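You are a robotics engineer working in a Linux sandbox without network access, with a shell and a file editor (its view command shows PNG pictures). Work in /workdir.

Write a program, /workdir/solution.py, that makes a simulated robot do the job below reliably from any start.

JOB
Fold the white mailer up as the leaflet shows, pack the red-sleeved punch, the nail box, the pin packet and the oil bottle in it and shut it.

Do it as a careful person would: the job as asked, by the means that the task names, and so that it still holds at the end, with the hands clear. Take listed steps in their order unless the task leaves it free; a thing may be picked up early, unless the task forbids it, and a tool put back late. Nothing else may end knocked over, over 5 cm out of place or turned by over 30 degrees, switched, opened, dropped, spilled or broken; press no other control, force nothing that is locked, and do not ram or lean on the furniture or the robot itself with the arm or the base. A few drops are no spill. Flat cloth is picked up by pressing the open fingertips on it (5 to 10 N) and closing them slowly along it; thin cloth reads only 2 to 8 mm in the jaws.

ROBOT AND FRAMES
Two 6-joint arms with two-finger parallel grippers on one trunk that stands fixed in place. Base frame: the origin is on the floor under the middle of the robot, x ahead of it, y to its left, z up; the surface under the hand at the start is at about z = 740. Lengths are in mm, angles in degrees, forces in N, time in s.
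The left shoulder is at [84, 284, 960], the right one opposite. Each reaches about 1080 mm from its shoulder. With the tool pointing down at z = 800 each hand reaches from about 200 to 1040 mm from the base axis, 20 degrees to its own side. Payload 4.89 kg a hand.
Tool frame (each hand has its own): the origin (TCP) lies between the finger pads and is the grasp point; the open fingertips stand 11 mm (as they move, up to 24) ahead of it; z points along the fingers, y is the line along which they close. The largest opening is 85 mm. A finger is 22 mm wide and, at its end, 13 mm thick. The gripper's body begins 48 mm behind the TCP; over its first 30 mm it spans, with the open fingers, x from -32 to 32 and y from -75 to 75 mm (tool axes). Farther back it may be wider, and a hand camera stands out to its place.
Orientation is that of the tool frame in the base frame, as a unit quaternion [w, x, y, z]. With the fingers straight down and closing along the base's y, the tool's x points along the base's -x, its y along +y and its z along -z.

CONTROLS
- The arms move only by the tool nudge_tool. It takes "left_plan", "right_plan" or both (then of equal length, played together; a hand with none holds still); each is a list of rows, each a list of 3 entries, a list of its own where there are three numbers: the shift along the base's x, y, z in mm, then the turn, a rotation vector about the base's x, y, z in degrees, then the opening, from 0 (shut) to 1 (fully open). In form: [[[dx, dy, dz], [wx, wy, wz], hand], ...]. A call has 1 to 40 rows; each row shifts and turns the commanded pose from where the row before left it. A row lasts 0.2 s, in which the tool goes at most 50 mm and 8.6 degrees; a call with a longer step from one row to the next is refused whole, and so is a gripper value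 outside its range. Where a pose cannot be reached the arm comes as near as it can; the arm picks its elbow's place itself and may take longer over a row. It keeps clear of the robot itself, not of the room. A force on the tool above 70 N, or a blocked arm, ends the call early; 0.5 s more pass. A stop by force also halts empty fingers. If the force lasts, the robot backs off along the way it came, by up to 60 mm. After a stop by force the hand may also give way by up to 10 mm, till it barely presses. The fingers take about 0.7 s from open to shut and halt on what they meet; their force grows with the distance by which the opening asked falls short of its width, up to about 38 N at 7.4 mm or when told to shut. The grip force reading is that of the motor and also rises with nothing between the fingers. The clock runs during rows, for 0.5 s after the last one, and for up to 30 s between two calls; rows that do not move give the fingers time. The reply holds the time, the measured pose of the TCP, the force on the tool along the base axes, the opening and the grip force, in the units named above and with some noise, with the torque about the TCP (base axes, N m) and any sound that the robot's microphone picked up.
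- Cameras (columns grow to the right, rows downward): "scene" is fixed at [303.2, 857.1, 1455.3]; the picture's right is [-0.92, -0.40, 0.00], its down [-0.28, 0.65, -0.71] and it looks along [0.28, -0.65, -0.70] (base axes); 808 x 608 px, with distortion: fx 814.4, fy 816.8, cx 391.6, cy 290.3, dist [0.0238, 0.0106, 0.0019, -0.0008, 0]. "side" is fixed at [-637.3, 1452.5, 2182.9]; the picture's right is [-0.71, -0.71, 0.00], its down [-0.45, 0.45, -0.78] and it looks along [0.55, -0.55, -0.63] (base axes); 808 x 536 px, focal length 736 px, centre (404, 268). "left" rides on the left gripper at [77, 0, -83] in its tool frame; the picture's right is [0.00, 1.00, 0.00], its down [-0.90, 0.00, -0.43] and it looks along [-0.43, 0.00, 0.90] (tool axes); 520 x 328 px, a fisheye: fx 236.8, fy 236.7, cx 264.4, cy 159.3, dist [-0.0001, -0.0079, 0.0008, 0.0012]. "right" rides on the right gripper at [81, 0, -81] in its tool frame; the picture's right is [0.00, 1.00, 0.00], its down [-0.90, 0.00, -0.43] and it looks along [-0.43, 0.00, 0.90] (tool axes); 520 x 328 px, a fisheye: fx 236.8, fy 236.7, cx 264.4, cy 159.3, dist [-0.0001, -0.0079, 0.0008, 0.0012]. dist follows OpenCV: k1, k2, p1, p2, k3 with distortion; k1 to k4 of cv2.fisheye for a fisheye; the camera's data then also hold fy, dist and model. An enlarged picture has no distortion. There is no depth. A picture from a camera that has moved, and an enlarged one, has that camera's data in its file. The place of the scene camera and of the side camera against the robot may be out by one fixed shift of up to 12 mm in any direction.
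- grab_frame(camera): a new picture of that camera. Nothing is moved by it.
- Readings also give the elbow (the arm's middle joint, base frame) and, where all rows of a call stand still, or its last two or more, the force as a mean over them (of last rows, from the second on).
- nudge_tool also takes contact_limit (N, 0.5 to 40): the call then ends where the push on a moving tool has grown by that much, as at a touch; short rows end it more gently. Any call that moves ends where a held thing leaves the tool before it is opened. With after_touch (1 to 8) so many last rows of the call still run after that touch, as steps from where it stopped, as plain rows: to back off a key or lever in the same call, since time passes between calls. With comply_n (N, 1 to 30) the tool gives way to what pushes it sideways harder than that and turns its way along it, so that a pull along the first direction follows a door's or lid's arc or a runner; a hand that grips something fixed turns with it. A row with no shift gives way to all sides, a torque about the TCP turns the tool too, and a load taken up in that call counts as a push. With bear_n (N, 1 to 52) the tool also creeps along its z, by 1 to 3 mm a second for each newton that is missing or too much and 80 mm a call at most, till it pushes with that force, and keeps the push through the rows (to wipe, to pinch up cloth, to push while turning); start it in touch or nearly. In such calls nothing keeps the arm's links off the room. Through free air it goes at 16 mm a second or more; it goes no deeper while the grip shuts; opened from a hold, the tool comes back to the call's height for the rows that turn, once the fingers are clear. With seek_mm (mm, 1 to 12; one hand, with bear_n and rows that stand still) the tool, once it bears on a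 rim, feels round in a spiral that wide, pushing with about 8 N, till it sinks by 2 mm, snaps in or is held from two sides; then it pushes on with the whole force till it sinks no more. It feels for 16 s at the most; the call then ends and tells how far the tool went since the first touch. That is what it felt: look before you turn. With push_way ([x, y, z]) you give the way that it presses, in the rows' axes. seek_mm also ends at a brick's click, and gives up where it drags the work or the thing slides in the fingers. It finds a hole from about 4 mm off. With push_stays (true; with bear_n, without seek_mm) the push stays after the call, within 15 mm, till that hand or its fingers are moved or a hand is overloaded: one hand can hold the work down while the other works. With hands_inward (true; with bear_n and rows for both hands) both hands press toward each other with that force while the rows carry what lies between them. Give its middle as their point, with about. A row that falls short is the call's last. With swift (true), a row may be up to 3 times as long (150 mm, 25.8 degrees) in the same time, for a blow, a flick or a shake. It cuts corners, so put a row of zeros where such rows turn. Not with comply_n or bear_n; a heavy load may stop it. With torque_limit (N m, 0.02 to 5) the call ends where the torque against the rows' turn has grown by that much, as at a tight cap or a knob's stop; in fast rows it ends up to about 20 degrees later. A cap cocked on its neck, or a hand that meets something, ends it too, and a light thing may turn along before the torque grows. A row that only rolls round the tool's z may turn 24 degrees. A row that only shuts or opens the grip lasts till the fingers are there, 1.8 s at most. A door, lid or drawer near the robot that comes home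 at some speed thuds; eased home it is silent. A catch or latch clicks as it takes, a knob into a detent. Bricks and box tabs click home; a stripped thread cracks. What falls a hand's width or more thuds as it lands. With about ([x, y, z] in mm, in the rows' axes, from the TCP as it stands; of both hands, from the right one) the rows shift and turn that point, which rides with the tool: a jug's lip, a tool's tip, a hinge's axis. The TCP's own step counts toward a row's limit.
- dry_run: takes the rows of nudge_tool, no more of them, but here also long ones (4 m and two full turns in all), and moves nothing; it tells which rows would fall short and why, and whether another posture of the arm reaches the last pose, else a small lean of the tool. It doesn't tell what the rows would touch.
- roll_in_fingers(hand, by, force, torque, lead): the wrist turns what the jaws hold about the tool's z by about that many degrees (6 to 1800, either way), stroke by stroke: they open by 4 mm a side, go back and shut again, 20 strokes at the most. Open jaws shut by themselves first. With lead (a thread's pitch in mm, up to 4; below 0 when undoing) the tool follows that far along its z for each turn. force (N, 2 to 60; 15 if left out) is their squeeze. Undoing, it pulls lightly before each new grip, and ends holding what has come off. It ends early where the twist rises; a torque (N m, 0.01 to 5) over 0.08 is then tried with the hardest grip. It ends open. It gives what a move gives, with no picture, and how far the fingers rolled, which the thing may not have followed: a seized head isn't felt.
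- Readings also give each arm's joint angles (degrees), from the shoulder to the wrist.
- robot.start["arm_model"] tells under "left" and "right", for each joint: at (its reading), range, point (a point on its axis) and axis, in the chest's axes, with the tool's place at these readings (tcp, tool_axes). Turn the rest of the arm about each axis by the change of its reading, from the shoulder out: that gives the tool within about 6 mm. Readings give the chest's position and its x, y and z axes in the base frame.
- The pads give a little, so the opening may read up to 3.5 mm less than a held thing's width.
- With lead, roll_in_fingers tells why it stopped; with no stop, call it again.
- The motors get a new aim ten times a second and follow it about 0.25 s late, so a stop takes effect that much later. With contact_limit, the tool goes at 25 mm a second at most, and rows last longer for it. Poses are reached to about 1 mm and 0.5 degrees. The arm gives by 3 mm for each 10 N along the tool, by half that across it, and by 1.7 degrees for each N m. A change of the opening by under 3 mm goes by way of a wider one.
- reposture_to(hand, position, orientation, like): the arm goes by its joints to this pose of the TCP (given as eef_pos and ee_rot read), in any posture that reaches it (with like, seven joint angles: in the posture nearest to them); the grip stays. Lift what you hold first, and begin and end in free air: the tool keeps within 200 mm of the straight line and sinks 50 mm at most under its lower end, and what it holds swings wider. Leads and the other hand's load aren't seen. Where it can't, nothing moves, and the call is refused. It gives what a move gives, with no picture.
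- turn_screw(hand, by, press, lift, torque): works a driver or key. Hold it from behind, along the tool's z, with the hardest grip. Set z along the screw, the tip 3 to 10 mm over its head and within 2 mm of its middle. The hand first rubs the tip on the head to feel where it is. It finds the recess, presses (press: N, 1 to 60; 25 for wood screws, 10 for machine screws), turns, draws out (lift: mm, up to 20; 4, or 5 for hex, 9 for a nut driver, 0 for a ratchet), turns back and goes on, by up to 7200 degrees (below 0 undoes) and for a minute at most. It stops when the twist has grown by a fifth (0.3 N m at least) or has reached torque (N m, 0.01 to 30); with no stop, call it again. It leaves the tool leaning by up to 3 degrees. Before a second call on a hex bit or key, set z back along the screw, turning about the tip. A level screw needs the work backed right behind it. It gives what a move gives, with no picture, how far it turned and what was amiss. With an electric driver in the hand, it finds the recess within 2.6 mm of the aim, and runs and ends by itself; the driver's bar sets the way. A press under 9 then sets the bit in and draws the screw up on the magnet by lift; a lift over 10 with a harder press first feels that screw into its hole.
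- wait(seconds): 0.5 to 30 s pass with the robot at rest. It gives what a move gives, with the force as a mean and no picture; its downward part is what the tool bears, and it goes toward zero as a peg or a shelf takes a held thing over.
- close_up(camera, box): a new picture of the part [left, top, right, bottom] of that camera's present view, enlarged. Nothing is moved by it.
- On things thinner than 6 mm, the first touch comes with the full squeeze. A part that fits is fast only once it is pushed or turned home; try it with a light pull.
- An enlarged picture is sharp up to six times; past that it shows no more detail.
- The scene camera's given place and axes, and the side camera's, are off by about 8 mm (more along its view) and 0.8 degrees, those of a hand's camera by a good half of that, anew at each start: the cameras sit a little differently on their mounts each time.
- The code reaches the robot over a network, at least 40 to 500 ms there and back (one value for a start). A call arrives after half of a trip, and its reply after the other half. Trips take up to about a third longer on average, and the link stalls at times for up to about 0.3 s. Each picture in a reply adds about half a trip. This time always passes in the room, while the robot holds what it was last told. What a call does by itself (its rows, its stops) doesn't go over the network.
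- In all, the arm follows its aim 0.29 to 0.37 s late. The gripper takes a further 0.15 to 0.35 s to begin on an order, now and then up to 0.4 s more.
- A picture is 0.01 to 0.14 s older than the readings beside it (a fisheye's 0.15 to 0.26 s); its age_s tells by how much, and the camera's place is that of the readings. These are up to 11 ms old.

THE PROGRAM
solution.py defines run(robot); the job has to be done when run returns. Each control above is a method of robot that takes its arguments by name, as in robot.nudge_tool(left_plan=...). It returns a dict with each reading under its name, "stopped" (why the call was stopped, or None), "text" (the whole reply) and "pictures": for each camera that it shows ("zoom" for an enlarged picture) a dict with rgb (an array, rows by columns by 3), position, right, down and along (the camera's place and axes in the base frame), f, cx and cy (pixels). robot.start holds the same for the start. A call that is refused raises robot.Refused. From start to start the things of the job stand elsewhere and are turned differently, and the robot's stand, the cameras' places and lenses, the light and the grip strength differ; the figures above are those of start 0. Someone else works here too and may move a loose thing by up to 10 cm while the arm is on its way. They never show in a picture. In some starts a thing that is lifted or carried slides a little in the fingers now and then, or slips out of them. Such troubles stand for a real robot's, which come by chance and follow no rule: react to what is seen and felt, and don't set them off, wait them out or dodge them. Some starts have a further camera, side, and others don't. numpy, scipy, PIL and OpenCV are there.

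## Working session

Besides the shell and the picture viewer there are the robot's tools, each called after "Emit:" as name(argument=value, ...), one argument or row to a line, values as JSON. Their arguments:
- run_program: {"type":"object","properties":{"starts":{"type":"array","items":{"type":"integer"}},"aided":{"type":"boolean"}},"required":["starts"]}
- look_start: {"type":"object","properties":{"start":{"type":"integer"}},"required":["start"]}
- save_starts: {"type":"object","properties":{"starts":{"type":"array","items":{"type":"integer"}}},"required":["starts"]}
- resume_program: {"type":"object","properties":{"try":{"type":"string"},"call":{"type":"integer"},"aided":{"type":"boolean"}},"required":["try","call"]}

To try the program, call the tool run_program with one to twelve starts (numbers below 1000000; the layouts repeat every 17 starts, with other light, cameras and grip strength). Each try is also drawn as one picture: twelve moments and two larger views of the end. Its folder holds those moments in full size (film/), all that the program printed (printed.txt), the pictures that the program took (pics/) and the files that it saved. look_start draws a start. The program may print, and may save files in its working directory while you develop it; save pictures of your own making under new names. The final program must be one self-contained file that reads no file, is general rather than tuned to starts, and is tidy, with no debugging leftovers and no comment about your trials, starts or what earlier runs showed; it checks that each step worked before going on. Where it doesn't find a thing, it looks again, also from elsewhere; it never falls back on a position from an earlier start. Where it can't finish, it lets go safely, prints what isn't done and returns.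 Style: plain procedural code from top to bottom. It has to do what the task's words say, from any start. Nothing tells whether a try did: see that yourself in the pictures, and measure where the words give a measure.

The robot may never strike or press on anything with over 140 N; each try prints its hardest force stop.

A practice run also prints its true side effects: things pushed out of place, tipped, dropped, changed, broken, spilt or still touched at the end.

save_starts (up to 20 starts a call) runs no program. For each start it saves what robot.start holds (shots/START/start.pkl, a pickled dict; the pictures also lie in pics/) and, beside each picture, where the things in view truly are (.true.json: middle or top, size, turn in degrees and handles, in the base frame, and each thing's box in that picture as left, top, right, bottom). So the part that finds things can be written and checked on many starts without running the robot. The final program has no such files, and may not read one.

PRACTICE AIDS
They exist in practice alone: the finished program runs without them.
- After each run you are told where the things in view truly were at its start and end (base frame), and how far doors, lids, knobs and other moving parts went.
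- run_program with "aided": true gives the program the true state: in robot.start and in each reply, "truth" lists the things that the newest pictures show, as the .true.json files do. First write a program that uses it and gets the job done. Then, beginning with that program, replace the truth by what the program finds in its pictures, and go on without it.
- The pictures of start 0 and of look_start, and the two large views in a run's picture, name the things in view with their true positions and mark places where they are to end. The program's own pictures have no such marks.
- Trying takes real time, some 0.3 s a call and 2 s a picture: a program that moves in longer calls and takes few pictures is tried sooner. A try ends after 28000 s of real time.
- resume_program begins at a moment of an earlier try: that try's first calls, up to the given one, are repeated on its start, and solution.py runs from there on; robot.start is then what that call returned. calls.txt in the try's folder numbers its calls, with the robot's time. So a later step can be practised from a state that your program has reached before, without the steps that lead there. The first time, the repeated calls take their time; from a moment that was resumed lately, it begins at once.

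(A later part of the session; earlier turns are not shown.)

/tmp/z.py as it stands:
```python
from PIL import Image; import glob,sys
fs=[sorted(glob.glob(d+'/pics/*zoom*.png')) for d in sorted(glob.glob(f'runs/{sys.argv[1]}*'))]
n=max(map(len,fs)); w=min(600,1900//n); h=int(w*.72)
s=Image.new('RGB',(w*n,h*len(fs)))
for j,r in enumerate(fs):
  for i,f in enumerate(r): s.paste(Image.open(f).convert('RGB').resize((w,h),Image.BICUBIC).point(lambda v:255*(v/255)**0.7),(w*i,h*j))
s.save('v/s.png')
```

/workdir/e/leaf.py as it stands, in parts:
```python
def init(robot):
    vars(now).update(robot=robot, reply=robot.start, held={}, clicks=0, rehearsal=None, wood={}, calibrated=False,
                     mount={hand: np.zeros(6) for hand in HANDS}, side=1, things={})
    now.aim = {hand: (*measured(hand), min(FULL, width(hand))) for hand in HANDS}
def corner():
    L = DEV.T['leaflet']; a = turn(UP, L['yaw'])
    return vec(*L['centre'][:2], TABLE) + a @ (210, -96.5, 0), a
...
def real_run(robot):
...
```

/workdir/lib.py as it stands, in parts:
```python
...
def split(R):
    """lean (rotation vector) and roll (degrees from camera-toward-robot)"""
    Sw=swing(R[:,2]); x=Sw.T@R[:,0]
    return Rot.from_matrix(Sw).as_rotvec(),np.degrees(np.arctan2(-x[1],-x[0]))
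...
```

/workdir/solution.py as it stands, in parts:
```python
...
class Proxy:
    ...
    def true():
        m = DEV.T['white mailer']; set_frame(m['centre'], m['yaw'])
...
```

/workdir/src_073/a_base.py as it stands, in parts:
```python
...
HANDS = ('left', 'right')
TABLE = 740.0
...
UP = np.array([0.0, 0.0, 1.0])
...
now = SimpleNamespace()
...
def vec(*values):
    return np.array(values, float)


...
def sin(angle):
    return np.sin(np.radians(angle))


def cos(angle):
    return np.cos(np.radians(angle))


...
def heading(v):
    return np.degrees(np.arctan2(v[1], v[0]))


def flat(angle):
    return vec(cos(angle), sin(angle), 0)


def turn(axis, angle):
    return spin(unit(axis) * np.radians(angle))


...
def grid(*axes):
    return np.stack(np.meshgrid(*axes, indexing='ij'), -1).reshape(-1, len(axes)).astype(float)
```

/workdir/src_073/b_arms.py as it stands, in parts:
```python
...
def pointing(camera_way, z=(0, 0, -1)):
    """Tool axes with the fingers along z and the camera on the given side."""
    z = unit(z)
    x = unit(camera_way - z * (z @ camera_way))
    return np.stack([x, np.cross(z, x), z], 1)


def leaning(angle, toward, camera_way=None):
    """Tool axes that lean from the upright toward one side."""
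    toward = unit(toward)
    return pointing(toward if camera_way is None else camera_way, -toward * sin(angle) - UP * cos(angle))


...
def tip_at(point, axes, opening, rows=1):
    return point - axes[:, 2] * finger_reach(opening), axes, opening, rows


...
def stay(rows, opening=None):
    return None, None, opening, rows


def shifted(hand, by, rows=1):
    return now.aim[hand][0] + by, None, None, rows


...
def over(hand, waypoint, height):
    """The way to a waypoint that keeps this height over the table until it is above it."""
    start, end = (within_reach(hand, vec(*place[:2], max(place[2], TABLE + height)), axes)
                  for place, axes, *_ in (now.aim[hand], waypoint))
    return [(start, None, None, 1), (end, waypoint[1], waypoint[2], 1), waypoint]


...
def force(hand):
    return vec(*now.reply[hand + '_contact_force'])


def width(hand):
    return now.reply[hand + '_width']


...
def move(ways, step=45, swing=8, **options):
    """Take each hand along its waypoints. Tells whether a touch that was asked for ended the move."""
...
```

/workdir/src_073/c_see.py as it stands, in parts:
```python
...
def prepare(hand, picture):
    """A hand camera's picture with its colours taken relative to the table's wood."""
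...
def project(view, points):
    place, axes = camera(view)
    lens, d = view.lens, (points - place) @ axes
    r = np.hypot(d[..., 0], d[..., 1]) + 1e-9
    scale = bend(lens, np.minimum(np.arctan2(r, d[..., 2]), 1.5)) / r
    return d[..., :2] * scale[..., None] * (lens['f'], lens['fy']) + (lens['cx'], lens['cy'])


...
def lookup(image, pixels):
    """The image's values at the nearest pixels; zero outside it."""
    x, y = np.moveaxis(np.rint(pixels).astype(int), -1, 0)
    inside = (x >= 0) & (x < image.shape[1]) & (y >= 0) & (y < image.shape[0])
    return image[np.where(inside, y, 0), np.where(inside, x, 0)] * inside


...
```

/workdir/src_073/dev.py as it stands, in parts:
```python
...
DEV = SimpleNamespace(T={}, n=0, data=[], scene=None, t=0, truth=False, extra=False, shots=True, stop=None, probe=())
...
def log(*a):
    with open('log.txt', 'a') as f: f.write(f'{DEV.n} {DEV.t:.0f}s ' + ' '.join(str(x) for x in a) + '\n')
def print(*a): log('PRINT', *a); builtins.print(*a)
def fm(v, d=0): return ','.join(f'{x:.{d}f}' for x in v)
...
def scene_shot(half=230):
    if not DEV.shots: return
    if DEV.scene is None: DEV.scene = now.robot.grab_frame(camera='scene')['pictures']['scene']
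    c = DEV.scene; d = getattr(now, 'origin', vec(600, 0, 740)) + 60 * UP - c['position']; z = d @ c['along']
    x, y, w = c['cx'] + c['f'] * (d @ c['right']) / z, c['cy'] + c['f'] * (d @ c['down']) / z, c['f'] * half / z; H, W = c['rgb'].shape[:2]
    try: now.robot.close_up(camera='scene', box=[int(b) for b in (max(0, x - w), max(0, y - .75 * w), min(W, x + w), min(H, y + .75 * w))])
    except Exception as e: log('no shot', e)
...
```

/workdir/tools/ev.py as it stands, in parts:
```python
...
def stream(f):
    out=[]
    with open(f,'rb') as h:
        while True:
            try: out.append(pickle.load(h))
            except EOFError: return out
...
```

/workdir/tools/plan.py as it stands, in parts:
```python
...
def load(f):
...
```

View /workdir/v/s.png

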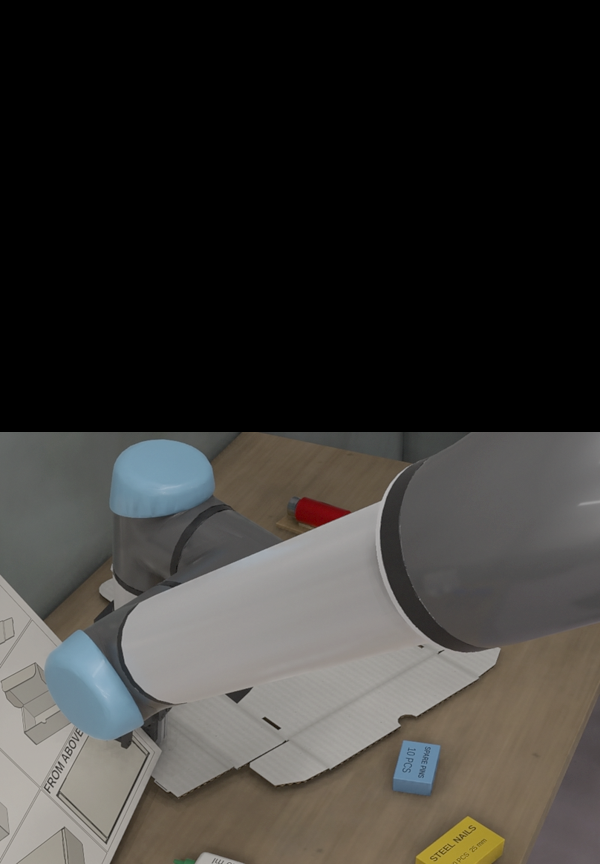

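```bash
cd /workdir; for r in 058 059 060; do grep -E "find|calib|PRINT|shift|place" runs/${r}_start10/log.txt | cut -c1-130 | head -12; done; sed -n '/^def reach_under_leaflet/,/^def slide_leaflet_off/p' runs/066_start15/solution.py; grep -h -E "find|calib" runs/072_start{18,24}/log.txt | cut -c1-100
```

```text
48 89s calibrate at 552,11 -19.8 err 6.8,-2.3,7.7 -0.8  [0.97 2.7] [0.81 0.5] [0.75 0.5] [0.87 0.7] [0.88 0.7] [0.54 1.1] [0.55 0.
50 89s PRINT Stopped because the blank was not seen clearly. Not done: folding the mailer, packing the punch, packing the nail box
0 0s find at 648,-18 -44.3 err 0.5,-2.8,7.5 -0.3  [1.00 2.5]
8 23s PRINT move_blank: the left hand lost its hold
14 31s find at 635,41 -44.8 err 1.9,-6.2,14.7 0.2  [0.99 2.7]
21 53s PRINT move_blank: the left hand missed the slots
26 61s find at 586,50 -37.5 err -0.9,-1.4,10.2 -0.5  [0.98 2.7]
30 73s PRINT move_blank: stopped in row 6 (left hand): the force on the tool passed its limit at 70 N (the readings are from after
35 81s find at 539,14 -27.8 err -0.3,-2.0,8.4 -0.8  [1.01 2.7]
42 98s PRINT move_blank: stopped in row 5 (left hand): the force on the tool passed its limit at 70 N (the readings are from after
47 106s find at 653,68 -1.8 err -6.5,-4.6,9.3 -0.8  [0.99 2.7]
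65 141s calibrate at 706,123 10.2 err 1.1,1.3,0.7 -0.8  [0.88 0.5] [0.89 0.5] [1.00 0.5]
79 167s PRINT move_blank: stopped in row 11 (left hand): the force on the tool passed its limit at 70 N (the readings are from aft
90 188s calibrate at 706,87 8.4 err 1.8,4.4,0.5 0.4  [1.01 0.5]
def reach_under_leaflet():
    """The y to which the blank reaches beside or under the leaflet, or None if it lies clear of it."""
    if not len(now.leaflet):
        return None
    (x, y), blank = leaflet_ends()[0], pose_mailer(now.box)[0]
    near = blank[(blank[:, 0] > x - 15) & (blank[:, 1] > y - 22), 1]
    return near.max() if len(near) else None


def slide_leaflet_off(end):
0 0s find at 597,94 -120.5 err 2.8,-5.5,10.9 0.5  [0.96 2.5]
18 40s calibrate at 652,101 -113.5 err -0.2,-0.4,0.6 0.5  [0.81 0.5] [0.81 0.5] [0.99 0.4]
40 97s calibrate at 556,47 -113.1 err -0.4,0.2,0.5 -0.1  [1.00 0.4]
0 0s find at 717,-137 -26.5 err 0.9,-0.5,7.6 0.5  [0.98 2.5]
18 34s calibrate at 758,-96 -18.6 err 0.5,-1.3,0.5 0.4  [0.70 0.6] [0.76 0.6] [0.96 0.5]
43 91s calibrate at 679,-173 -18.5 err -0.5,0.7,0.1 0.5  [1.00 0.5]
```

```bash
cd /workdir; python3 - <<'E'
s=open('e/leaf.py').read().split('def real_run')[0]
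s+='''def real_run(robot):
    init(robot); robot.grab_frame(camera='scene')
    c, a = corner()
    back, side = a[:, 1], a[:, 0]
    e, n = back * sin(27.5) + UP * cos(27.5), -back * cos(27.5) + UP * sin(27.5)
    axes = pointing(e, -side * cos(20) - e * sin(20))
    def at_board(depth, opening, rows=1): return tip_at(c + e * 65 - side * depth, axes, opening, rows)
    lax = leaning(25, -back - 0.3 * side)
    def tip(z): return tip_at(c - 14 * back - 8 * side + z * UP, lax, 0)
    move({'right': over('right', at_board(-50, 50), 170), 'left': over('left', tip(50), 170)})
    move({'right': [at_board(26, 50, 3), at_board(26, 0, 5), stay(2)]})
    log('grip', width('right'), fm(force('right')), fm(force('left')))
    def state(d):
        m = DEV.T['white mailer']
        log(d, 'R', fm(force('right')), width('right'), 'L', fm(force('left')), 'M', fm(m['centre']), m['yaw'], *[f"{k}:{fm(DEV.T[k]['centre'])}" for k in ('left inner wall', 'lid', 'leaflet') if k in DEV.T and DEV.T[k]['t'] == DEV.t])
    move({'left': [tip(18)]}, contact_limit=5); state('L')
    lift = 0
    for d in range(22):
        by = float(np.clip((12 - force('left')[2]) * 0.5, 0, 5)) * (lift < 45); lift += by
        try: move({'right': [shifted('right', by * UP, 3), stay(12)]})
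        except Trouble as t: log(t)
        state(f'{lift:.0f}')
    robot.grab_frame(camera='left'); robot.grab_frame(camera='right'); scene_shot(300)
def withdraw(): scene_shot(300)
'''
open('e/leaf.py','w').write(s)
E
./mk2 src/dev.py e/leaf.py
```

```text
1709 solution.py
```

Emit:
run_program(
  starts=[15,10],
  aided=true,
)

```text
start 15: the program ran to its end; ended at 94 s after 30 calls; force stops 0; side effects: set box left inner is still touched; set box leaflet is still touched; picture: runs/080_start15/film.png
truly, at the start (base frame, mm): white mailer middle [673.0, -43.0, 743.0], turned -116.0 degrees; red-sleeved punch middle [755.0, -332.0, 762.0], turned 172.0 degrees; white mailer inside top [676.0, -45.0, 745.0], turned -116.0 degrees; nail box middle [452.0, 122.0, 751.0], turned -111.0 degrees; pin packet middle [527.0, 29.0, 749.0], turned 101.0 degrees; oil bottle middle [641.0, 225.0, 749.0], turned 2.0 degrees; leaflet middle [861.0, 334.0, 873.0], turned -89.0 degrees; white mailer right inner wall middle [581.0, -228.0, 743.0], turned to -0.0 degrees (shut 90.0, open 0.0); white mailer left inner wall middle [764.0, 142.0, 744.0], turned to 0.9 degrees (shut 90.0, open 0.0); white mailer right wall top middle [596.0, -198.0, 743.0], turned to -0.1 degrees (shut 90.0, open 0.0); white mailer left wall top middle [750.0, 112.0, 743.0], turned to -0.0 degrees (shut 90.0, open 0.0); white mailer left front ear middle [652.0, 114.0, 742.0], turned to 0.3 degrees (shut 90.0, open 0.0); white mailer right outer wall middle [611.0, -168.0, 743.0], turned to -0.0 degrees (shut 90.0, open 0.0); white mailer left outer wall middle [734.0, 82.0, 743.0], turned to -0.0 degrees (shut 90.0, open 0.0); white mailer right back ear middle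 [693.0, -200.0, 745.0], turned to -0.0 degrees (shut 90.0, open 0.0); white mailer right front ear middle [536.0, -121.0, 742.0], turned to 0.1 degrees (shut 90.0, open 0.0)
truly, at the end (base frame, mm): white mailer middle [648.0, -55.0, 759.0], turned -124.0 degrees; red-sleeved punch middle [755.0, -332.0, 762.0], turned 172.0 degrees; white mailer inside top [651.0, -57.0, 761.0], turned -124.0 degrees; nail box middle [452.0, 122.0, 751.0], turned -111.0 degrees; pin packet middle [500.0, 51.0, 749.0], turned 69.0 degrees; oil bottle middle [641.0, 225.0, 749.0], turned 2.0 degrees; white mailer left inner wall middle [763.0, 116.0, 759.0], turned to 4.0 degrees (shut 90.0, open 0.0); white mailer left wall top middle [745.0, 88.0, 756.0], turned to 3.6 degrees (shut 90.0, open 0.0); white mailer left outer wall middle [726.0, 60.0, 758.0], turned to -2.6 degrees (shut 90.0, open 0.0); white mailer left front ear middle [649.0, 102.0, 745.0], turned to 0.2 degrees (shut 90.0, open 0.0); white mailer left back ear middle [793.0, 5.0, 775.0], turned to -0.1 degrees (shut 90.0, open 0.0); white mailer left lid wing middle [861.0, -54.0, 788.0], turned to -0.0 degrees (shut 90.0, open 0.0); leaflet middle [835.0, 334.0, 890.0], turned -88.0 degrees; white mailer front wall middle [575.0, -6.0, 745.0], turned to 4.3 degrees (shut 90.0, open 0.0); white mailer back wall middle [721.0, -105.0, 775.0], turned to -1.6 degrees (shut 90.0, open 0.0); white mailer lid middle [793.0, -153.0, 788.0], turned to -0.9 degrees (shut 90.0, open 0.0)
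truly, parts that move: white mailer right inner wall turns from 90 (shut) to 0 (open) degrees: -0 at the start, -0 to -0 on the way, -0 at the end; white mailer left inner wall turns from 90 (shut) to 0 (open) degrees: 0.9 at the start, 0.8 to 0.9 on the way, 0.8 at the end; white mailer right wall top turns from 90 (shut) to 0 (open) degrees: -0.1 at the start, -0.1 to -0.1 on the way, -0.1 at the end; white mailer left wall top turns from 90 (shut) to 0 (open) degrees: -0 at the start, -0 to -0 on the way, -0 at the end; white mailer left front ear turns from 90 (shut) to 0 (open) degrees: 0.3 at the start, 0.3 to 0.3 on the way, 0.3 at the end; white mailer right outer wall turns from 90 (shut) to 0 (open) degrees: -0 at the start, -0 to -0 on the way, -0 at the end; white mailer left outer wall turns from 90 (shut) to 0 (open) degrees: -0 at the start, -0 to -0 on the way, -0 at the end; white mailer right back ear turns from 90 (shut) to 0 (open) degrees: -0 at the start, -0 to -0 on the way, -0 at the end

start 10: the program ran to its end; ended at 101 s after 30 calls; force stops 0; side effects: set box left dust is still touched; set box leaflet is still touched; picture: runs/080_start10/film.png
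truly, at the start (base frame, mm): white mailer middle [650.0, -16.0, 743.0], turned -44.0 degrees; red-sleeved punch middle [500.0, -309.0, 762.0], turned 8.0 degrees; white mailer inside top [653.0, -13.0, 745.0], turned -44.0 degrees; nail box middle [463.0, 291.0, 751.0], turned 98.0 degrees; pin packet middle [528.0, 397.0, 749.0], turned -179.0 degrees; oil bottle middle [644.0, 333.0, 749.0], turned -32.0 degrees; white mailer right front ear middle [682.0, -171.0, 745.0], turned to -0.0 degrees (shut 90.0, open 0.0); white mailer right wall top middle [774.0, -137.0, 744.0], turned to -0.5 degrees (shut 90.0, open 0.0); white mailer right inner wall middle [798.0, -160.0, 743.0], turned to -0.1 degrees (shut 90.0, open 0.0); white mailer right outer wall middle [750.0, -113.0, 744.0], turned to -1.5 degrees (shut 90.0, open 0.0); white mailer front wall middle [588.0, -80.0, 743.0], turned to 0.1 degrees (shut 90.0, open 0.0); punch rest middle [500.0, -308.0, 745.0], turned 8.0 degrees; white mailer right back ear middle [805.0, -44.0, 745.0], turned to -0.3 degrees (shut 90.0, open 0.0); leaflet middle [844.0, 379.0, 873.0], turned -91.0 degrees; white mailer left lid wing middle [689.0, 195.0, 742.0], turned to -0.0 degrees (shut 90.0, open 0.0); white mailer back wall middle [713.0, 48.0, 743.0], turned to 0.2 degrees (shut 90.0, open 0.0)
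truly, at the end (base frame, mm): white mailer middle [716.0, -63.0, 753.0], turned -29.0 degrees; red-sleeved punch middle [500.0, -309.0, 762.0], turned 8.0 degrees; white mailer inside top [718.0, -60.0, 755.0], turned -29.0 degrees; nail box middle [463.0, 291.0, 751.0], turned 98.0 degrees; pin packet middle [528.0, 397.0, 749.0], turned -179.0 degrees; oil bottle middle [644.0, 333.0, 749.0], turned -32.0 degrees; white mailer left lid wing middle [698.0, 151.0, 751.0], turned to -7.1 degrees (shut 90.0, open 0.0); white mailer tuck flap middle [841.0, 166.0, 769.0], turned to 0.3 degrees (shut 90.0, open 0.0); white mailer lid middle [801.0, 92.0, 762.0], turned to 1.7 degrees (shut 90.0, open 0.0); white mailer left back ear middle [644.0, 77.0, 748.0], turned to 1.2 degrees (shut 90.0, open 0.0); white mailer back wall middle [759.0, 15.0, 756.0], turned to 1.0 degrees (shut 90.0, open 0.0); white mailer right lid wing middle [906.0, 36.0, 771.0], turned to 0.1 degrees (shut 90.0, open 0.0); white mailer left outer wall middle [595.0, 4.0, 744.0], turned to 2.0 degrees (shut 90.0, open 0.0); leaflet middle [824.0, 397.0, 889.0], turned -91.0 degrees; white mailer left wall top middle [565.0, 20.0, 743.0], turned to 1.2 degrees (shut 90.0, open 0.0); white mailer left inner wall middle [536.0, 36.0, 743.0], turned to 1.3 degrees (shut 90.0, open 0.0)
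truly, parts that move: white mailer right front ear turns from 90 (shut) to 0 (open) degrees: -0 at the start, -0 to -0 on the way, -0 at the end; white mailer right wall top turns from 90 (shut) to 0 (open) degrees: -0.5 at the start, -0.5 to -0.5 on the way, -0.5 at the end; white mailer right inner wall turns from 90 (shut) to 0 (open) degrees: -0.1 at the start, -0.1 to -0.1 on the way, -0.1 at the end; white mailer right outer wall turns from 90 (shut) to 0 (open) degrees: -1.5 at the start, -1.5 to -1.5 on the way, -1.5 at the end; white mailer front wall turns from 90 (shut) to 0 (open) degrees: 0.1 at the start, 0.1 to 0.1 on the way, 0.1 at the end; white mailer right back ear turns from 90 (shut) to 0 (open) degrees: -0.3 at the start, -0.3 to -0.3 on the way, -0.3 at the end; white mailer left lid wing turns from 90 (shut) to 0 (open) degrees: -0 at the start, -0 to -0 on the way, -0 at the end; white mailer back wall turns from 90 (shut) to 0 (open) degrees: 0.2 at the start, 0.2 to 0.3 on the way, 0.3 at the end
```

```bash
cd /workdir; ./lg 080 140; python3 /tmp/z.py 080
```

```text
080_start10 18:04
3 11s grip 3.8 1,-1,0 -0,0,-0
4 13s L R 2,1,0 3.8 L 0,0,-0 M 663,-7,745 -41.0 left inner wall:509,129,742 lid:781,126,746
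5 17s 5 R 0,-1,-1 3.2 L 1,-0,-0 M 673,-11,750 -40.0 left inner wall:514,120,742 lid:786,126,753
6 21s 10 R 0,0,2 3.2 L -0,1,1 M 687,-15,758 -36.0 left inner wall:522,107,742 lid:792,127,762
7 25s 15 R 1,-2,0 3.2 L -0,0,0 M 673,-17,760 -40.0 left inner wall:516,114,742 lid:786,120,766
8 29s 20 R -1,0,-4 3.2 L -0,0,1 M 666,-20,759 -41.0 left inner wall:511,115,742 lid:782,115,765
9 33s 25 R -1,1,-6 3.2 L 0,-1,-0 M 670,-25,759 -40.0 lid:783,112,765 leaflet:830,395,882
10 37s 30 R 4,-1,-3 2.8 L -6,-0,6 M 676,-30,761 -38.0 left inner wall:515,96,741 lid:785,110,766 leaflet:829,395,883
11 41s 33 R 6,1,-5 3.3 L -7,0,8 M 682,-36,762 -37.0 left inner wall:517,86,741 lid:787,107,768 leaflet:827,395,884
12 44s 35 R 4,1,-7 3.3 L -5,-1,6 M 690,-41,764 -35.0 left inner wall:521,75,741 lid:790,106,770 leaflet:828,394,885
13 48s 38 R 4,-1,-7 3.3 L -2,0,1 M 704,-46,767 -31.0 left inner wall:529,60,742 lid:795,107,772 leaflet:828,395,885
14 52s 43 R 6,-1,-9 3.3 L -6,1,6 M 718,-48,771 -28.0 lid:800,109,776 leaflet:826,397,887
15 56s 46 R 8,2,-7 3.8 L -8,-0,8 M 719,-50,774 -28.0 left inner wall:540,46,742 lid:802,108,779 leaflet:824,396,889
16 60s 46 R 7,1,-7 3.8 L -6,0,8 M 719,-50,773 -28.0 left inner wall:540,45,742 lid:801,107,778 leaflet:826,396,889
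17 64s 46 R 6,-2,-7 3.8 L -9,2,8 M 719,-50,772 -28.0 left inner wall:539,45,742 lid:801,107,777 leaflet:826,396,889
18 68s 46 R 7,-1,-8 3.8 L -5,-0,4 M 719,-51,772 -28.0 left inner wall:539,44,742 lid:801,106,777 leaflet:827,396,888
19 72s 46 R 6,0,-8 3.8 L -7,1,6 M 719,-51,772 -28.0 left inner wall:539,44,742 lid:801,106,776 leaflet:828,396,888
20 76s 46 R 8,-2,-5 3.8 L -10,3,11 M 718,-52,772 -28.0 left inner wall:539,44,742 lid:801,105,776 leaflet:827,396,888
21 80s 46 R 7,1,-6 3.8 L -8,0,7 M 718,-62,760 -28.0 left inner wall:536,35,743 lid:801,95,768 leaflet:826,397,888
22 84s 46 R 7,0,-7 4.0 L -6,-1,6 M 716,-63,753 -29.0 left inner wall:536,36,744 lid:801,92,762 leaflet:825,397,889
23 88s 46 R 5,-1,-7 4.0 L -5,0,6 M 716,-63,753 -29.0 left inner wall:536,36,744 lid:801,92,762 leaflet:824,397,889
24 92s 46 R 6,0,-6 4.0 L -5,-0,5 M 716,-63,753 -29.0 left inner wall:536,36,743 lid:801,92,762 leaflet:824,397,889
25 96s 46 R 6,-0,-7 4.0 L -6,-0,5 M 716,-63,753 -29.0 left inner wall:536,36,743 lid:801,92,762 leaflet:824,397,889
26 99s 46 R 5,-0,-7 4.0 L -6,-1,5 M 716,-63,753 -29.0 left inner wall:536,36,743 lid:801,92,762 leaflet:824,397,889
080_start15 18:04
3 10s grip 3.8 1,0,0 -1,-0,-0
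4 12s L R 1,-1,0 3.8 L -0,-1,0 M 675,-42,744 -116.0 left inner wall:765,143,744 lid:834,-120,744 leaflet:862,335,874
5 16s 5 R 0,0,-2 3.4 L -0,0,-0 M 678,-44,747 -116.0 left inner wall:767,142,748 lid:838,-120,751 leaflet:858,336,878
6 20s 10 R 0,0,-2 3.4 L -1,-1,0 M 680,-45,749 -115.0 left inner wall:768,142,752 lid:840,-120,756 leaflet:857,338,881
7 23s 15 R 2,-2,-6 2.7 L -1,1,4 M 675,-44,754 -117.0 left inner wall:768,140,755 lid:832,-124,773 leaflet:853,338,883
8 27s 19 R 0,-1,-6 3.1 L -2,3,10 M 662,-42,755 -120.0 left inner wall:765,137,755 lid:815,-130,775 leaflet:848,337,883
9 31s 20 R 2,-2,-7 2.7 L 2,-0,3 M 658,-40,753 -121.0 left inner wall:765,137,755 lid:809,-131,770 leaflet:849,337,883
10 34s 24 R 2,-1,-5 2.7 L -1,1,4 M 646,-36,754 -124.0 left inner wall:763,134,755 lid:792,-136,775 leaflet:846,336,883
11 38s 28 R 1,-1,-8 3.7 L -6,2,12 M 636,-33,754 -127.0 left inner wall:761,131,755 lid:776,-140,775 leaflet:844,335,884
12 42s 29 R 1,-0,-8 3.7 L -4,1,7 M 633,-32,754 -128.0 left inner wall:760,130,755 lid:771,-141,772 leaflet:844,335,884
13 45s 31 R 2,0,-9 3.7 L -4,0,7 M 631,-32,754 -129.0 left inner wall:759,129,756 lid:768,-142,775 leaflet:845,334,885
14 49s 33 R 4,-0,-10 3.7 L -3,1,9 M 627,-31,755 -130.0 left inner wall:759,127,756 lid:762,-145,776 leaflet:844,334,886
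15 53s 35 R 4,-1,-11 3.7 L -4,2,9 M 623,-30,755 -131.0 left inner wall:758,125,757 lid:756,-146,776 leaflet:843,334,886
16 56s 36 R 5,-1,-10 3.7 L -5,1,9 M 622,-31,755 -131.0 left inner wall:758,124,757 lid:754,-147,777 leaflet:843,334,886
17 60s 38 R 5,-2,-11 3.4 L -5,1,9 M 624,-33,756 -131.0 left inner wall:758,123,757 lid:757,-148,780 leaflet:840,334,888
18 64s 39 R 5,-1,-10 3.4 L -5,1,10 M 624,-34,756 -131.0 left inner wall:759,122,757 lid:758,-149,779 leaflet:840,334,888
19 68s 40 R 4,-0,-10 3.4 L -5,1,10 M 627,-36,756 -130.0 left inner wall:759,122,758 lid:761,-149,781 leaflet:840,335,888
20 71s 41 R 4,-1,-10 3.4 L -5,1,10 M 630,-39,757 -129.0 left inner wall:760,121,758 lid:766,-150,782 leaflet:839,334,889
21 75s 43 R 6,-1,-11 4.0 L -6,1,11 M 634,-43,758 -128.0 left inner wall:761,120,758 lid:772,-151,785 leaflet:837,334,890
22 79s 43 R 6,0,-11 4.0 L -3,1,8 M 638,-46,759 -127.0 left inner wall:762,119,759 lid:779,-150,788 leaflet:835,335,891
23 82s 45 R 6,-2,-10 4.3 L -4,1,10 M 638,-48,760 -127.0 left inner wall:762,117,759 lid:778,-153,790 leaflet:833,334,892
24 86s 45 R 4,-1,-11 4.3 L -5,2,10 M 640,-49,759 -127.0 left inner wall:762,116,759 lid:780,-154,790 leaflet:833,334,891
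25 90s 45 R 5,-0,-10 4.3 L -5,1,10 M 643,-52,759 -125.0 left inner wall:762,116,759 lid:786,-154,789 leaflet:833,334,891
26 94s 45 R 4,-1,-11 4.1 L -5,1,9 M 648,-55,759 -124.0 left inner wall:763,116,759 lid:793,-153,788 leaflet:835,334,890
```

View /workdir/v/s.png

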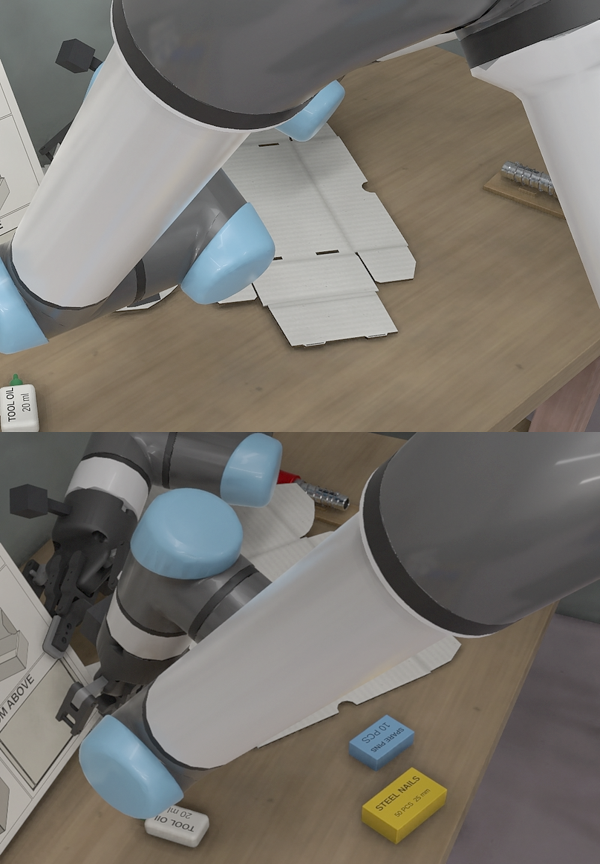

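```bash
cd /workdir; cat >> src/c_see.py <<'E'


# ---------------------------------------------------------------- the leaflet's stand

LEAFLET_WIDTH, LEAFLET_LEAN = 420, 27.5


def spot_leaflet(views):
    """The leaflet's front right corner, the way to its back, and the share of its outline that is seen there."""
    def outline(out):
        slope = vec(sin(LEAFLET_LEAN), 0, cos(LEAFLET_LEAN))
        return np.vstack([grid([-out], range(10, LEAFLET_WIDTH, 25), [0]) if out > 0 else
                          grid([0], range(10, LEAFLET_WIDTH, 25), [0]) - out * slope]
                         + [np.outer(range(10, 130, 12), slope) + (0, y, 0) for y in (-out, LEAFLET_WIDTH + out)])

    corner, yaw = vec(780, 200, TABLE), 0
    for step, count in ((12, 15), (3, 5)):
        steps = step * np.arange(-count, count + 1)
        corners, yaws = corner + grid(steps, steps, [0]), yaw + step * np.arange(-5, 6) / 4
        scores = np.zeros((len(yaws), len(corners)))
        for view in views:
            for i, angle in enumerate(yaws):
                inner, outer = (project(view, corners[:, None] + outline(out) @ turn(UP, angle).T)
                                for out in (-step - 2, step + 2))
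                scores[i] += (lookup(view.grey, inner) & lookup(view.wood, outer)).mean(1) - lookup(view.wood, inner).mean(1)
        i, j = np.unravel_index(scores.argmax(), scores.shape)
        corner, yaw = corners[j], yaws[i]
    return corner, flat(yaw), scores.max() / len(views)
E
cat > tools/leaf.py <<'E'
import sys,os
exec(open('tools/ev.py').read().split("if __name__")[0])
now.mount={h:np.zeros(6) for h in HANDS}
import json
LEAF={}
for f in glob.glob('shots/*/pics/000_*.true.json'):
    j=json.load(open(f)); j=j if isinstance(j,list) else j.get('things',[])
    for t in j:
        if t['name']=='leaflet': LEAF[int(f.split('/')[1])%17]=t
for run in sys.argv[1:]:
  for f in sorted(glob.glob(f'runs/{run}*/data.pkl')):
    now.wood={}; st=int(f.split('/')[1].split('start')[1]); L=LEAF.get(st%17)
    V=[r for r in stream(f) if r['kind']=='view']
    def near(v,p): return np.linalg.norm(np.array(v['pic']['position'][:2])-p)<15
    vs=[next((v for v in V if v['hand']==h and near(v,p)),None) for h,p in (('left',(423,200)),('right',(419,-200)))]
    if vs[0] is None or L is None: print(f,'none'); continue
    a=turn(UP,L['yaw']); c=vec(*L['centre'][:2],TABLE)+a@(210,-94,0)
    out=f'{st%17:2d} {c[0]:.0f},{c[1]:.0f} {L["yaw"]+90:.0f}'
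    for sel in (vs[:1],vs):
        t=time.time(); k,b,s=spot_leaflet([prepare(v['hand'],v['pic']) for v in sel])
        out+=f' | {k[0]-c[0]:.0f},{k[1]-c[1]:.0f} {heading(b)-L["yaw"]-90:.1f} s{s:.2f} {time.time()-t:.1f}s'
    print(out)
E
python3 tools/leaf.py 072 073
```

```text
 1 679,306 -2 | 5,26 -3.2 s0.68 0.3s | 5,26 -3.2 s0.57 0.5s
 2 730,258 2 | 2,-7 -0.5 s0.73 0.3s | 2,5 0.2 s0.55 0.6s
runs/072_start21/data.pkl none
 7 775,139 3 | -19,58 -9.8 s0.68 0.3s | -19,61 -10.5 s0.58 0.5s
runs/072_start25/data.pkl none
runs/072_start26/data.pkl none
11 740,152 1 | -2,-3 -1.0 s1.00 0.3s | 1,-6 0.5 s0.62 0.5s
12 789,71 0 | 3,-3 0.0 s0.70 0.3s | 3,-3 0.0 s0.57 0.6s
13 836,301 -1 | -8,-11 1.0 s0.65 0.2s | -8,-11 1.0 s0.57 0.4s
14 661,307 -5 | -1,-2 0.5 s0.76 0.3s | -7,-5 -0.2 s0.53 0.5s
16 745,140 0 | -13,0 0.0 s1.00 0.2s | -7,6 -0.8 s0.62 0.5s
 0 724,256 6 | -10,-8 0.0 s1.00 0.3s | 8,-2 1.5 s0.39 0.4s
 2 730,258 2 | 2,-7 -0.5 s0.73 0.2s | 2,-7 -0.5 s0.38 0.5s
 3 791,148 8 | 1,1 0.2 s0.95 0.2s | -5,1 -0.5 s0.57 0.5s
runs/073_start38/data.pkl none
 5 850,228 4 | -10,2 -1.0 s0.86 0.3s | -10,-1 -0.2 s0.64 0.5s
 6 845,290 0 | 1,-12 0.8 s0.70 0.3s | -8,-12 -0.8 s0.34 0.5s
runs/073_start42/data.pkl none
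12 789,71 0 | -18,0 -0.8 s0.65 0.2s | -18,0 0.0 s0.68 0.5s
16 745,140 0 | 2,0 0.0 s1.00 0.3s | 2,0 0.0 s0.55 0.5s
```

```bash
cd /workdir && wc -l src/*.py && cat mk2 && cat src/a_base.py src/b_arms.py
```

```text
   69 src/a_base.py
  249 src/b_arms.py
  356 src/c_see.py
   86 src/d_look.py
  144 src/dev.py
  257 src/e_fold.py
  120 src/f_pack.py
   96 src/g_shut.py
  229 src/h_plan.py
   96 src/i_run.py
 1702 total
#!/bin/bash
cd /workdir; cat src/[a-i]_*.py "$@" > solution.py; python3 -m py_compile solution.py; wc -l solution.py
"""Fold the white mailer, pack the four things in it and shut it.

Lengths are in mm and angles in degrees. The mailer's own frame has its origin on the table under
the middle of its floor, u along the front wall to the right, v toward the lid and z up.
"""
import re
from types import SimpleNamespace

import cv2
import numpy as np
from scipy.spatial.transform import Rotation

HANDS = ('left', 'right')
TABLE = 740.0
CARD = 3.0
FULL = 85.0
UP = np.array([0.0, 0.0, 1.0])
FEET = {'left': np.array([60.0, 420.0, 960.0]), 'right': np.array([60.0, -420.0, 960.0])}

now = SimpleNamespace()


class Trouble(Exception):
    """A step that could not be done."""


# ---------------------------------------------------------------- geometry

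def vec(*values):
    return np.array(values, float)


def unit(v):
    v = np.asarray(v, float)
    return v / np.linalg.norm(v, axis=-1, keepdims=True)


def sin(angle):
    return np.sin(np.radians(angle))


def cos(angle):
    return np.cos(np.radians(angle))


def wrap(angle):
    return (angle + 180) % 360 - 180


def heading(v):
    return np.degrees(np.arctan2(v[1], v[0]))


def flat(angle):
    return vec(cos(angle), sin(angle), 0)


def turn(axis, angle):
    return spin(unit(axis) * np.radians(angle))


def spin(rotvec):
    return Rotation.from_rotvec(rotvec).as_matrix()


def grid(*axes):
    return np.stack(np.meshgrid(*axes, indexing='ij'), -1).reshape(-1, len(axes)).astype(float)


# ---------------------------------------------------------------- tool poses
# A waypoint is (place, axes, opening, least number of rows); None keeps what was before.

def pointing(camera_way, z=(0, 0, -1)):
    """Tool axes with the fingers along z and the camera on the given side."""
    z = unit(z)
    x = unit(camera_way - z * (z @ camera_way))
    return np.stack([x, np.cross(z, x), z], 1)


def leaning(angle, toward, camera_way=None):
    """Tool axes that lean from the upright toward one side."""
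    toward = unit(toward)
    return pointing(toward if camera_way is None else camera_way, -toward * sin(angle) - UP * cos(angle))


def rolled(angle):
    """Upright tool axes; at zero the camera is on the robot's side."""
    return pointing(-flat(angle))


UPRIGHT = pointing((0, -1, 0))


def finger_reach(opening):
    """How far the fingertips stand ahead of the TCP."""
    return np.sqrt(57.2 ** 2 - (opening / 2 - 5.7) ** 2) - 32.8


def tip_at(point, axes, opening, rows=1):
    return point - axes[:, 2] * finger_reach(opening), axes, opening, rows


def at(point, axes, opening=0, x=0, y=0, rows=1):
    """The fingertips' point (x, y) at a point of the mailer's frame, mirrored to the side at work."""
    to_base = now.axes * (now.side, 1, 1)
    point = now.origin + to_base @ (point - x * axes[:, 0] - y * axes[:, 1])
    return tip_at(point, pointing(to_base @ axes[:, 0], to_base @ axes[:, 2]), opening, rows)


def stay(rows, opening=None):
    return None, None, opening, rows


def shifted(hand, by, rows=1):
    return now.aim[hand][0] + by, None, None, rows


def within_reach(hand, place, axes):
    """The place, drawn toward the arm's foot as far as the arm needs."""
    places = place + np.outer(np.arange(0, 200, 10), unit((FEET[hand] - place) * (1, 1, 0)))
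    strains = posture(hand, places, axes)[0]
    return places[np.argmax(strains < strains.min() + 1)] if np.linalg.norm(place - FEET[hand]) > 600 else place


def over(hand, waypoint, height):
    """The way to a waypoint that keeps this height over the table until it is above it."""
    start, end = (within_reach(hand, vec(*place[:2], max(place[2], TABLE + height)), axes)
                  for place, axes, *_ in (now.aim[hand], waypoint))
    return [(start, None, None, 1), (end, waypoint[1], waypoint[2], 1), waypoint]


def set_frame(place, yaw):
    now.origin, now.axes = vec(place[0], place[1], TABLE), turn(UP, yaw)


def work_on(side):
    """Choose the right (1) or left (-1) side. Returns the hand that holds and the hand that folds."""
    now.side = side
    return HANDS[::side]


# ---------------------------------------------------------------- arms

def posture(hand, place, axes):
    """How far past its easy range the arm is at these poses, its last joint's angle, and its wrist's parts."""
    side = 1 if hand == 'left' else -1
    z = axes[..., 2]
    wrist = place - 242 * z
    out = wrist - FEET[hand]
    bearing = np.arctan2(out[..., 1], out[..., 0])
    bearing += side * np.arcsin(134 / np.maximum(np.hypot(out[..., 0], out[..., 1]), 134))
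    normal = np.stack([-np.sin(bearing), np.cos(bearing), 0 * bearing], -1)
    link = unit(np.cross(z, normal) + 1e-9)
    span = np.linalg.norm(out - 100 * link + 134 * side * normal, axis=-1)
    roll = np.degrees(np.arctan2((np.cross(link, axes[..., 0]) * z).sum(-1), -(link * axes[..., 0]).sum(-1)))
    strain = np.maximum.reduce([span - 795, 225 - span, 3 * (abs(roll) - 160), 0 * span])
    return strain, roll, np.stack([wrist, wrist - 100 * link, wrist - 100 * link + 134 * side * normal], -2)


def measured(hand):
    w, x, y, z = now.reply[hand + '_ee_rot']
    return vec(*now.reply[hand + '_eef_pos']), Rotation.from_quat([x, y, z, w]).as_matrix()


def force(hand):
    return vec(*now.reply[hand + '_contact_force'])


def width(hand):
    return now.reply[hand + '_width']


def resync(hand, share=1.0):
    """Bring the kept aim in line with the measured pose, less what the arm gives under its load."""
    (place, axes), push, (aim_place, aim_axes, opening) = measured(hand), force(hand), now.aim[hand]
    if np.linalg.norm(push) > 2.5:
        place = place - 0.15 * push - 0.15 * (push @ axes[:, 2]) * axes[:, 2]
    off = Rotation.from_matrix(axes @ aim_axes.T).as_rotvec()
    now.aim[hand] = aim_place + share * (place - aim_place), spin(share * off) @ aim_axes, opening


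def lean_and_roll(axes):
    across = np.cross(-UP, axes[:, 2])
    lean = unit(across + 1e-12) * np.arctan2(np.linalg.norm(across), -axes[2, 2])
    return lean, heading(-spin(-lean) @ axes[:, 0])


def interpolate(hand, way, step, swing):
    """One pose for each row along the waypoints. The tool rolls the way that its last joint allows."""
    (place, axes, opening), poses = now.aim[hand], []
    for waypoint in way:
        goal, goal_axes, goal_opening = (old if new is None else new for old, new in zip((place, axes, opening), waypoint))
        (lean, roll), (goal_lean, goal_roll) = lean_and_roll(axes), lean_and_roll(goal_axes)
        joint = posture(hand, goal, goal_axes)[1] - posture(hand, place, axes)[1]
        roll_by = joint + wrap(goal_roll - roll - joint)
        count = int(max(waypoint[3], np.ceil(np.linalg.norm(goal - place) / step), np.ceil(abs(roll_by) / swing)))
        while True:
            parts = np.linspace(0, 1, count + 1)
            turns = [spin(lean + (goal_lean - lean) * t) @ rolled(roll + roll_by * t) for t in parts]
            if Rotation.from_matrix([b @ a.T for a, b in zip(turns, turns[1:])]).magnitude().max() <= np.radians(swing):
                break
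            count += 1
        poses += [(place + (goal - place) * t, r, opening + (goal_opening - opening) * t) for t, r in zip(parts[1:], turns[1:])]
        place, axes, opening = goal, goal_axes, goal_opening
    return poses


def rows_for(hand, poses):
    return [[(b[0] - a[0]).tolist(), Rotation.from_matrix(b[1] @ a[1].T).as_rotvec(degrees=True).tolist(),
             float(np.clip(b[2] / FULL, 0, 1))] for a, b in zip([now.aim[hand]] + poses, poses)]


def move(ways, step=45, swing=8, **options):
    """Take each hand along its waypoints. Tells whether a touch that was asked for ended the move."""
    plans = {hand: interpolate(hand, way, step, swing) for hand, way in ways.items()}
    if now.rehearsal is not None:
        for hand, plan in plans.items():
            now.rehearsal[hand] += plan
            now.aim[hand] = plan[-1]
        return False
    while any(plans.values()):
        count = min(40, max(map(len, plans.values())))
        for hand, plan in plans.items():
            plan += [(plan or [now.aim[hand]])[-1]] * (count - len(plan))
        try:
            now.reply = now.robot.nudge_tool(**{hand + '_plan': rows_for(hand, plan[:count])
                                                for hand, plan in plans.items()}, **options)
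        except now.robot.Refused as refusal:
            raise Trouble(f'a move was refused: {refusal}')
        text, stopped = now.reply['text'], now.reply['stopped'] or ''
        row = re.search(r'row (\d+)', stopped)
        count = int(np.clip(int(row.group(1)), 1, count)) if row else count
        now.clicks += text.count('click')
        for hand, plan in plans.items():
            now.aim[hand] = plan[count - 1]
            if stopped or 'bear_n' in options or 'out of reach' in text:
                resync(hand)
            elif np.linalg.norm(force(hand)) < 2.5:
                resync(hand, 0.3)
            plan[:count] = interpolate(hand, [plan[count - 1] + (1,)], step, swing) if stopped else []
        for hand, least in list(now.held.items()):
            if width(hand) < least:
                del now.held[hand]
                raise Trouble(f'the {hand} hand lost its hold')
        if 'out of reach' in text:
            raise Trouble('a pose was out of reach')
        if 'as was asked' in stopped:
            return True
        if stopped and 'held thing' not in stopped:
            raise Trouble(stopped)
    return False


def feel_along(hand, way, limit=12):
    """Go slowly along a way that should be free."""
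    if move({hand: way}, contact_limit=limit):
        raise Trouble(f'the {hand} hand met something in its way')


def bear(hand, newtons, way=(stay(6),)):
    """Press down with this force, and go on pressing until the hand is moved again."""
    move({hand: way}, bear_n=newtons, push_stays=True, push_way=[0, 0, -1])


def press_at(hand, waypoint, newtons):
    """Come down gently on what lies at the waypoint and press on it."""
    if move({hand: [waypoint]}, contact_limit=5) and now.aim[hand][0][2] > waypoint[0][2] + 10:
        raise Trouble(f'the {hand} hand met something too high up')
    bear(hand, newtons)


def check_width(hand, least, most, what):
    if now.rehearsal is None and not least <= width(hand) <= most:
        raise Trouble(f'the {hand} hand missed {what}')


def check_hold(hand, least, most, what):
    """Make sure that the jaws have shut on a thing this wide, and watch the hold from now on."""
    check_width(hand, least, most, what)
    if now.rehearsal is None:
        now.held[hand] = least


def let_go(hand, opening, lift=110):
    now.held.pop(hand, None)
    move({hand: [shifted(hand, 3 * UP), stay(3, opening), shifted(hand, lift * UP, 3)]})


def park(hand):
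    move({hand: over(hand, (vec(430, 500 if hand == 'left' else -500, 1060), rolled(0), FULL, 1), 320)})


def withdraw():
    """Put down what is held, open a little and draw the hands back the way that their fingers point, a free one first."""
    for hand in sorted(HANDS, key=lambda hand: hand in now.held):
        if now.aim[hand][0][2] > TABLE + 280 and hand not in now.held:
            continue
        try:
            if now.held.pop(hand, None) and force(hand)[2] < 3:
                move({hand: [shifted(hand, (TABLE + 5 - now.aim[hand][0][2]) * UP)]}, contact_limit=5)
            back = -50 * now.aim[hand][1][:, 2]
            move({hand: [shifted(hand, 2 * UP), stay(3, min(FULL, width(hand) + 10)), shifted(hand, back, 5),
                         shifted(hand, back + 60 * UP, 3)]})
        except Trouble as trouble:
            print(f'withdraw: {trouble}')


def attempt(step, *arguments):
    """Do a step and tell whether it ran to its end. If not, the hands are drawn clear."""
    try:
        step(*arguments)
        return True
    except Trouble as trouble:
        print(f'{step.__name__}: {trouble}')
        withdraw()
        return False
```

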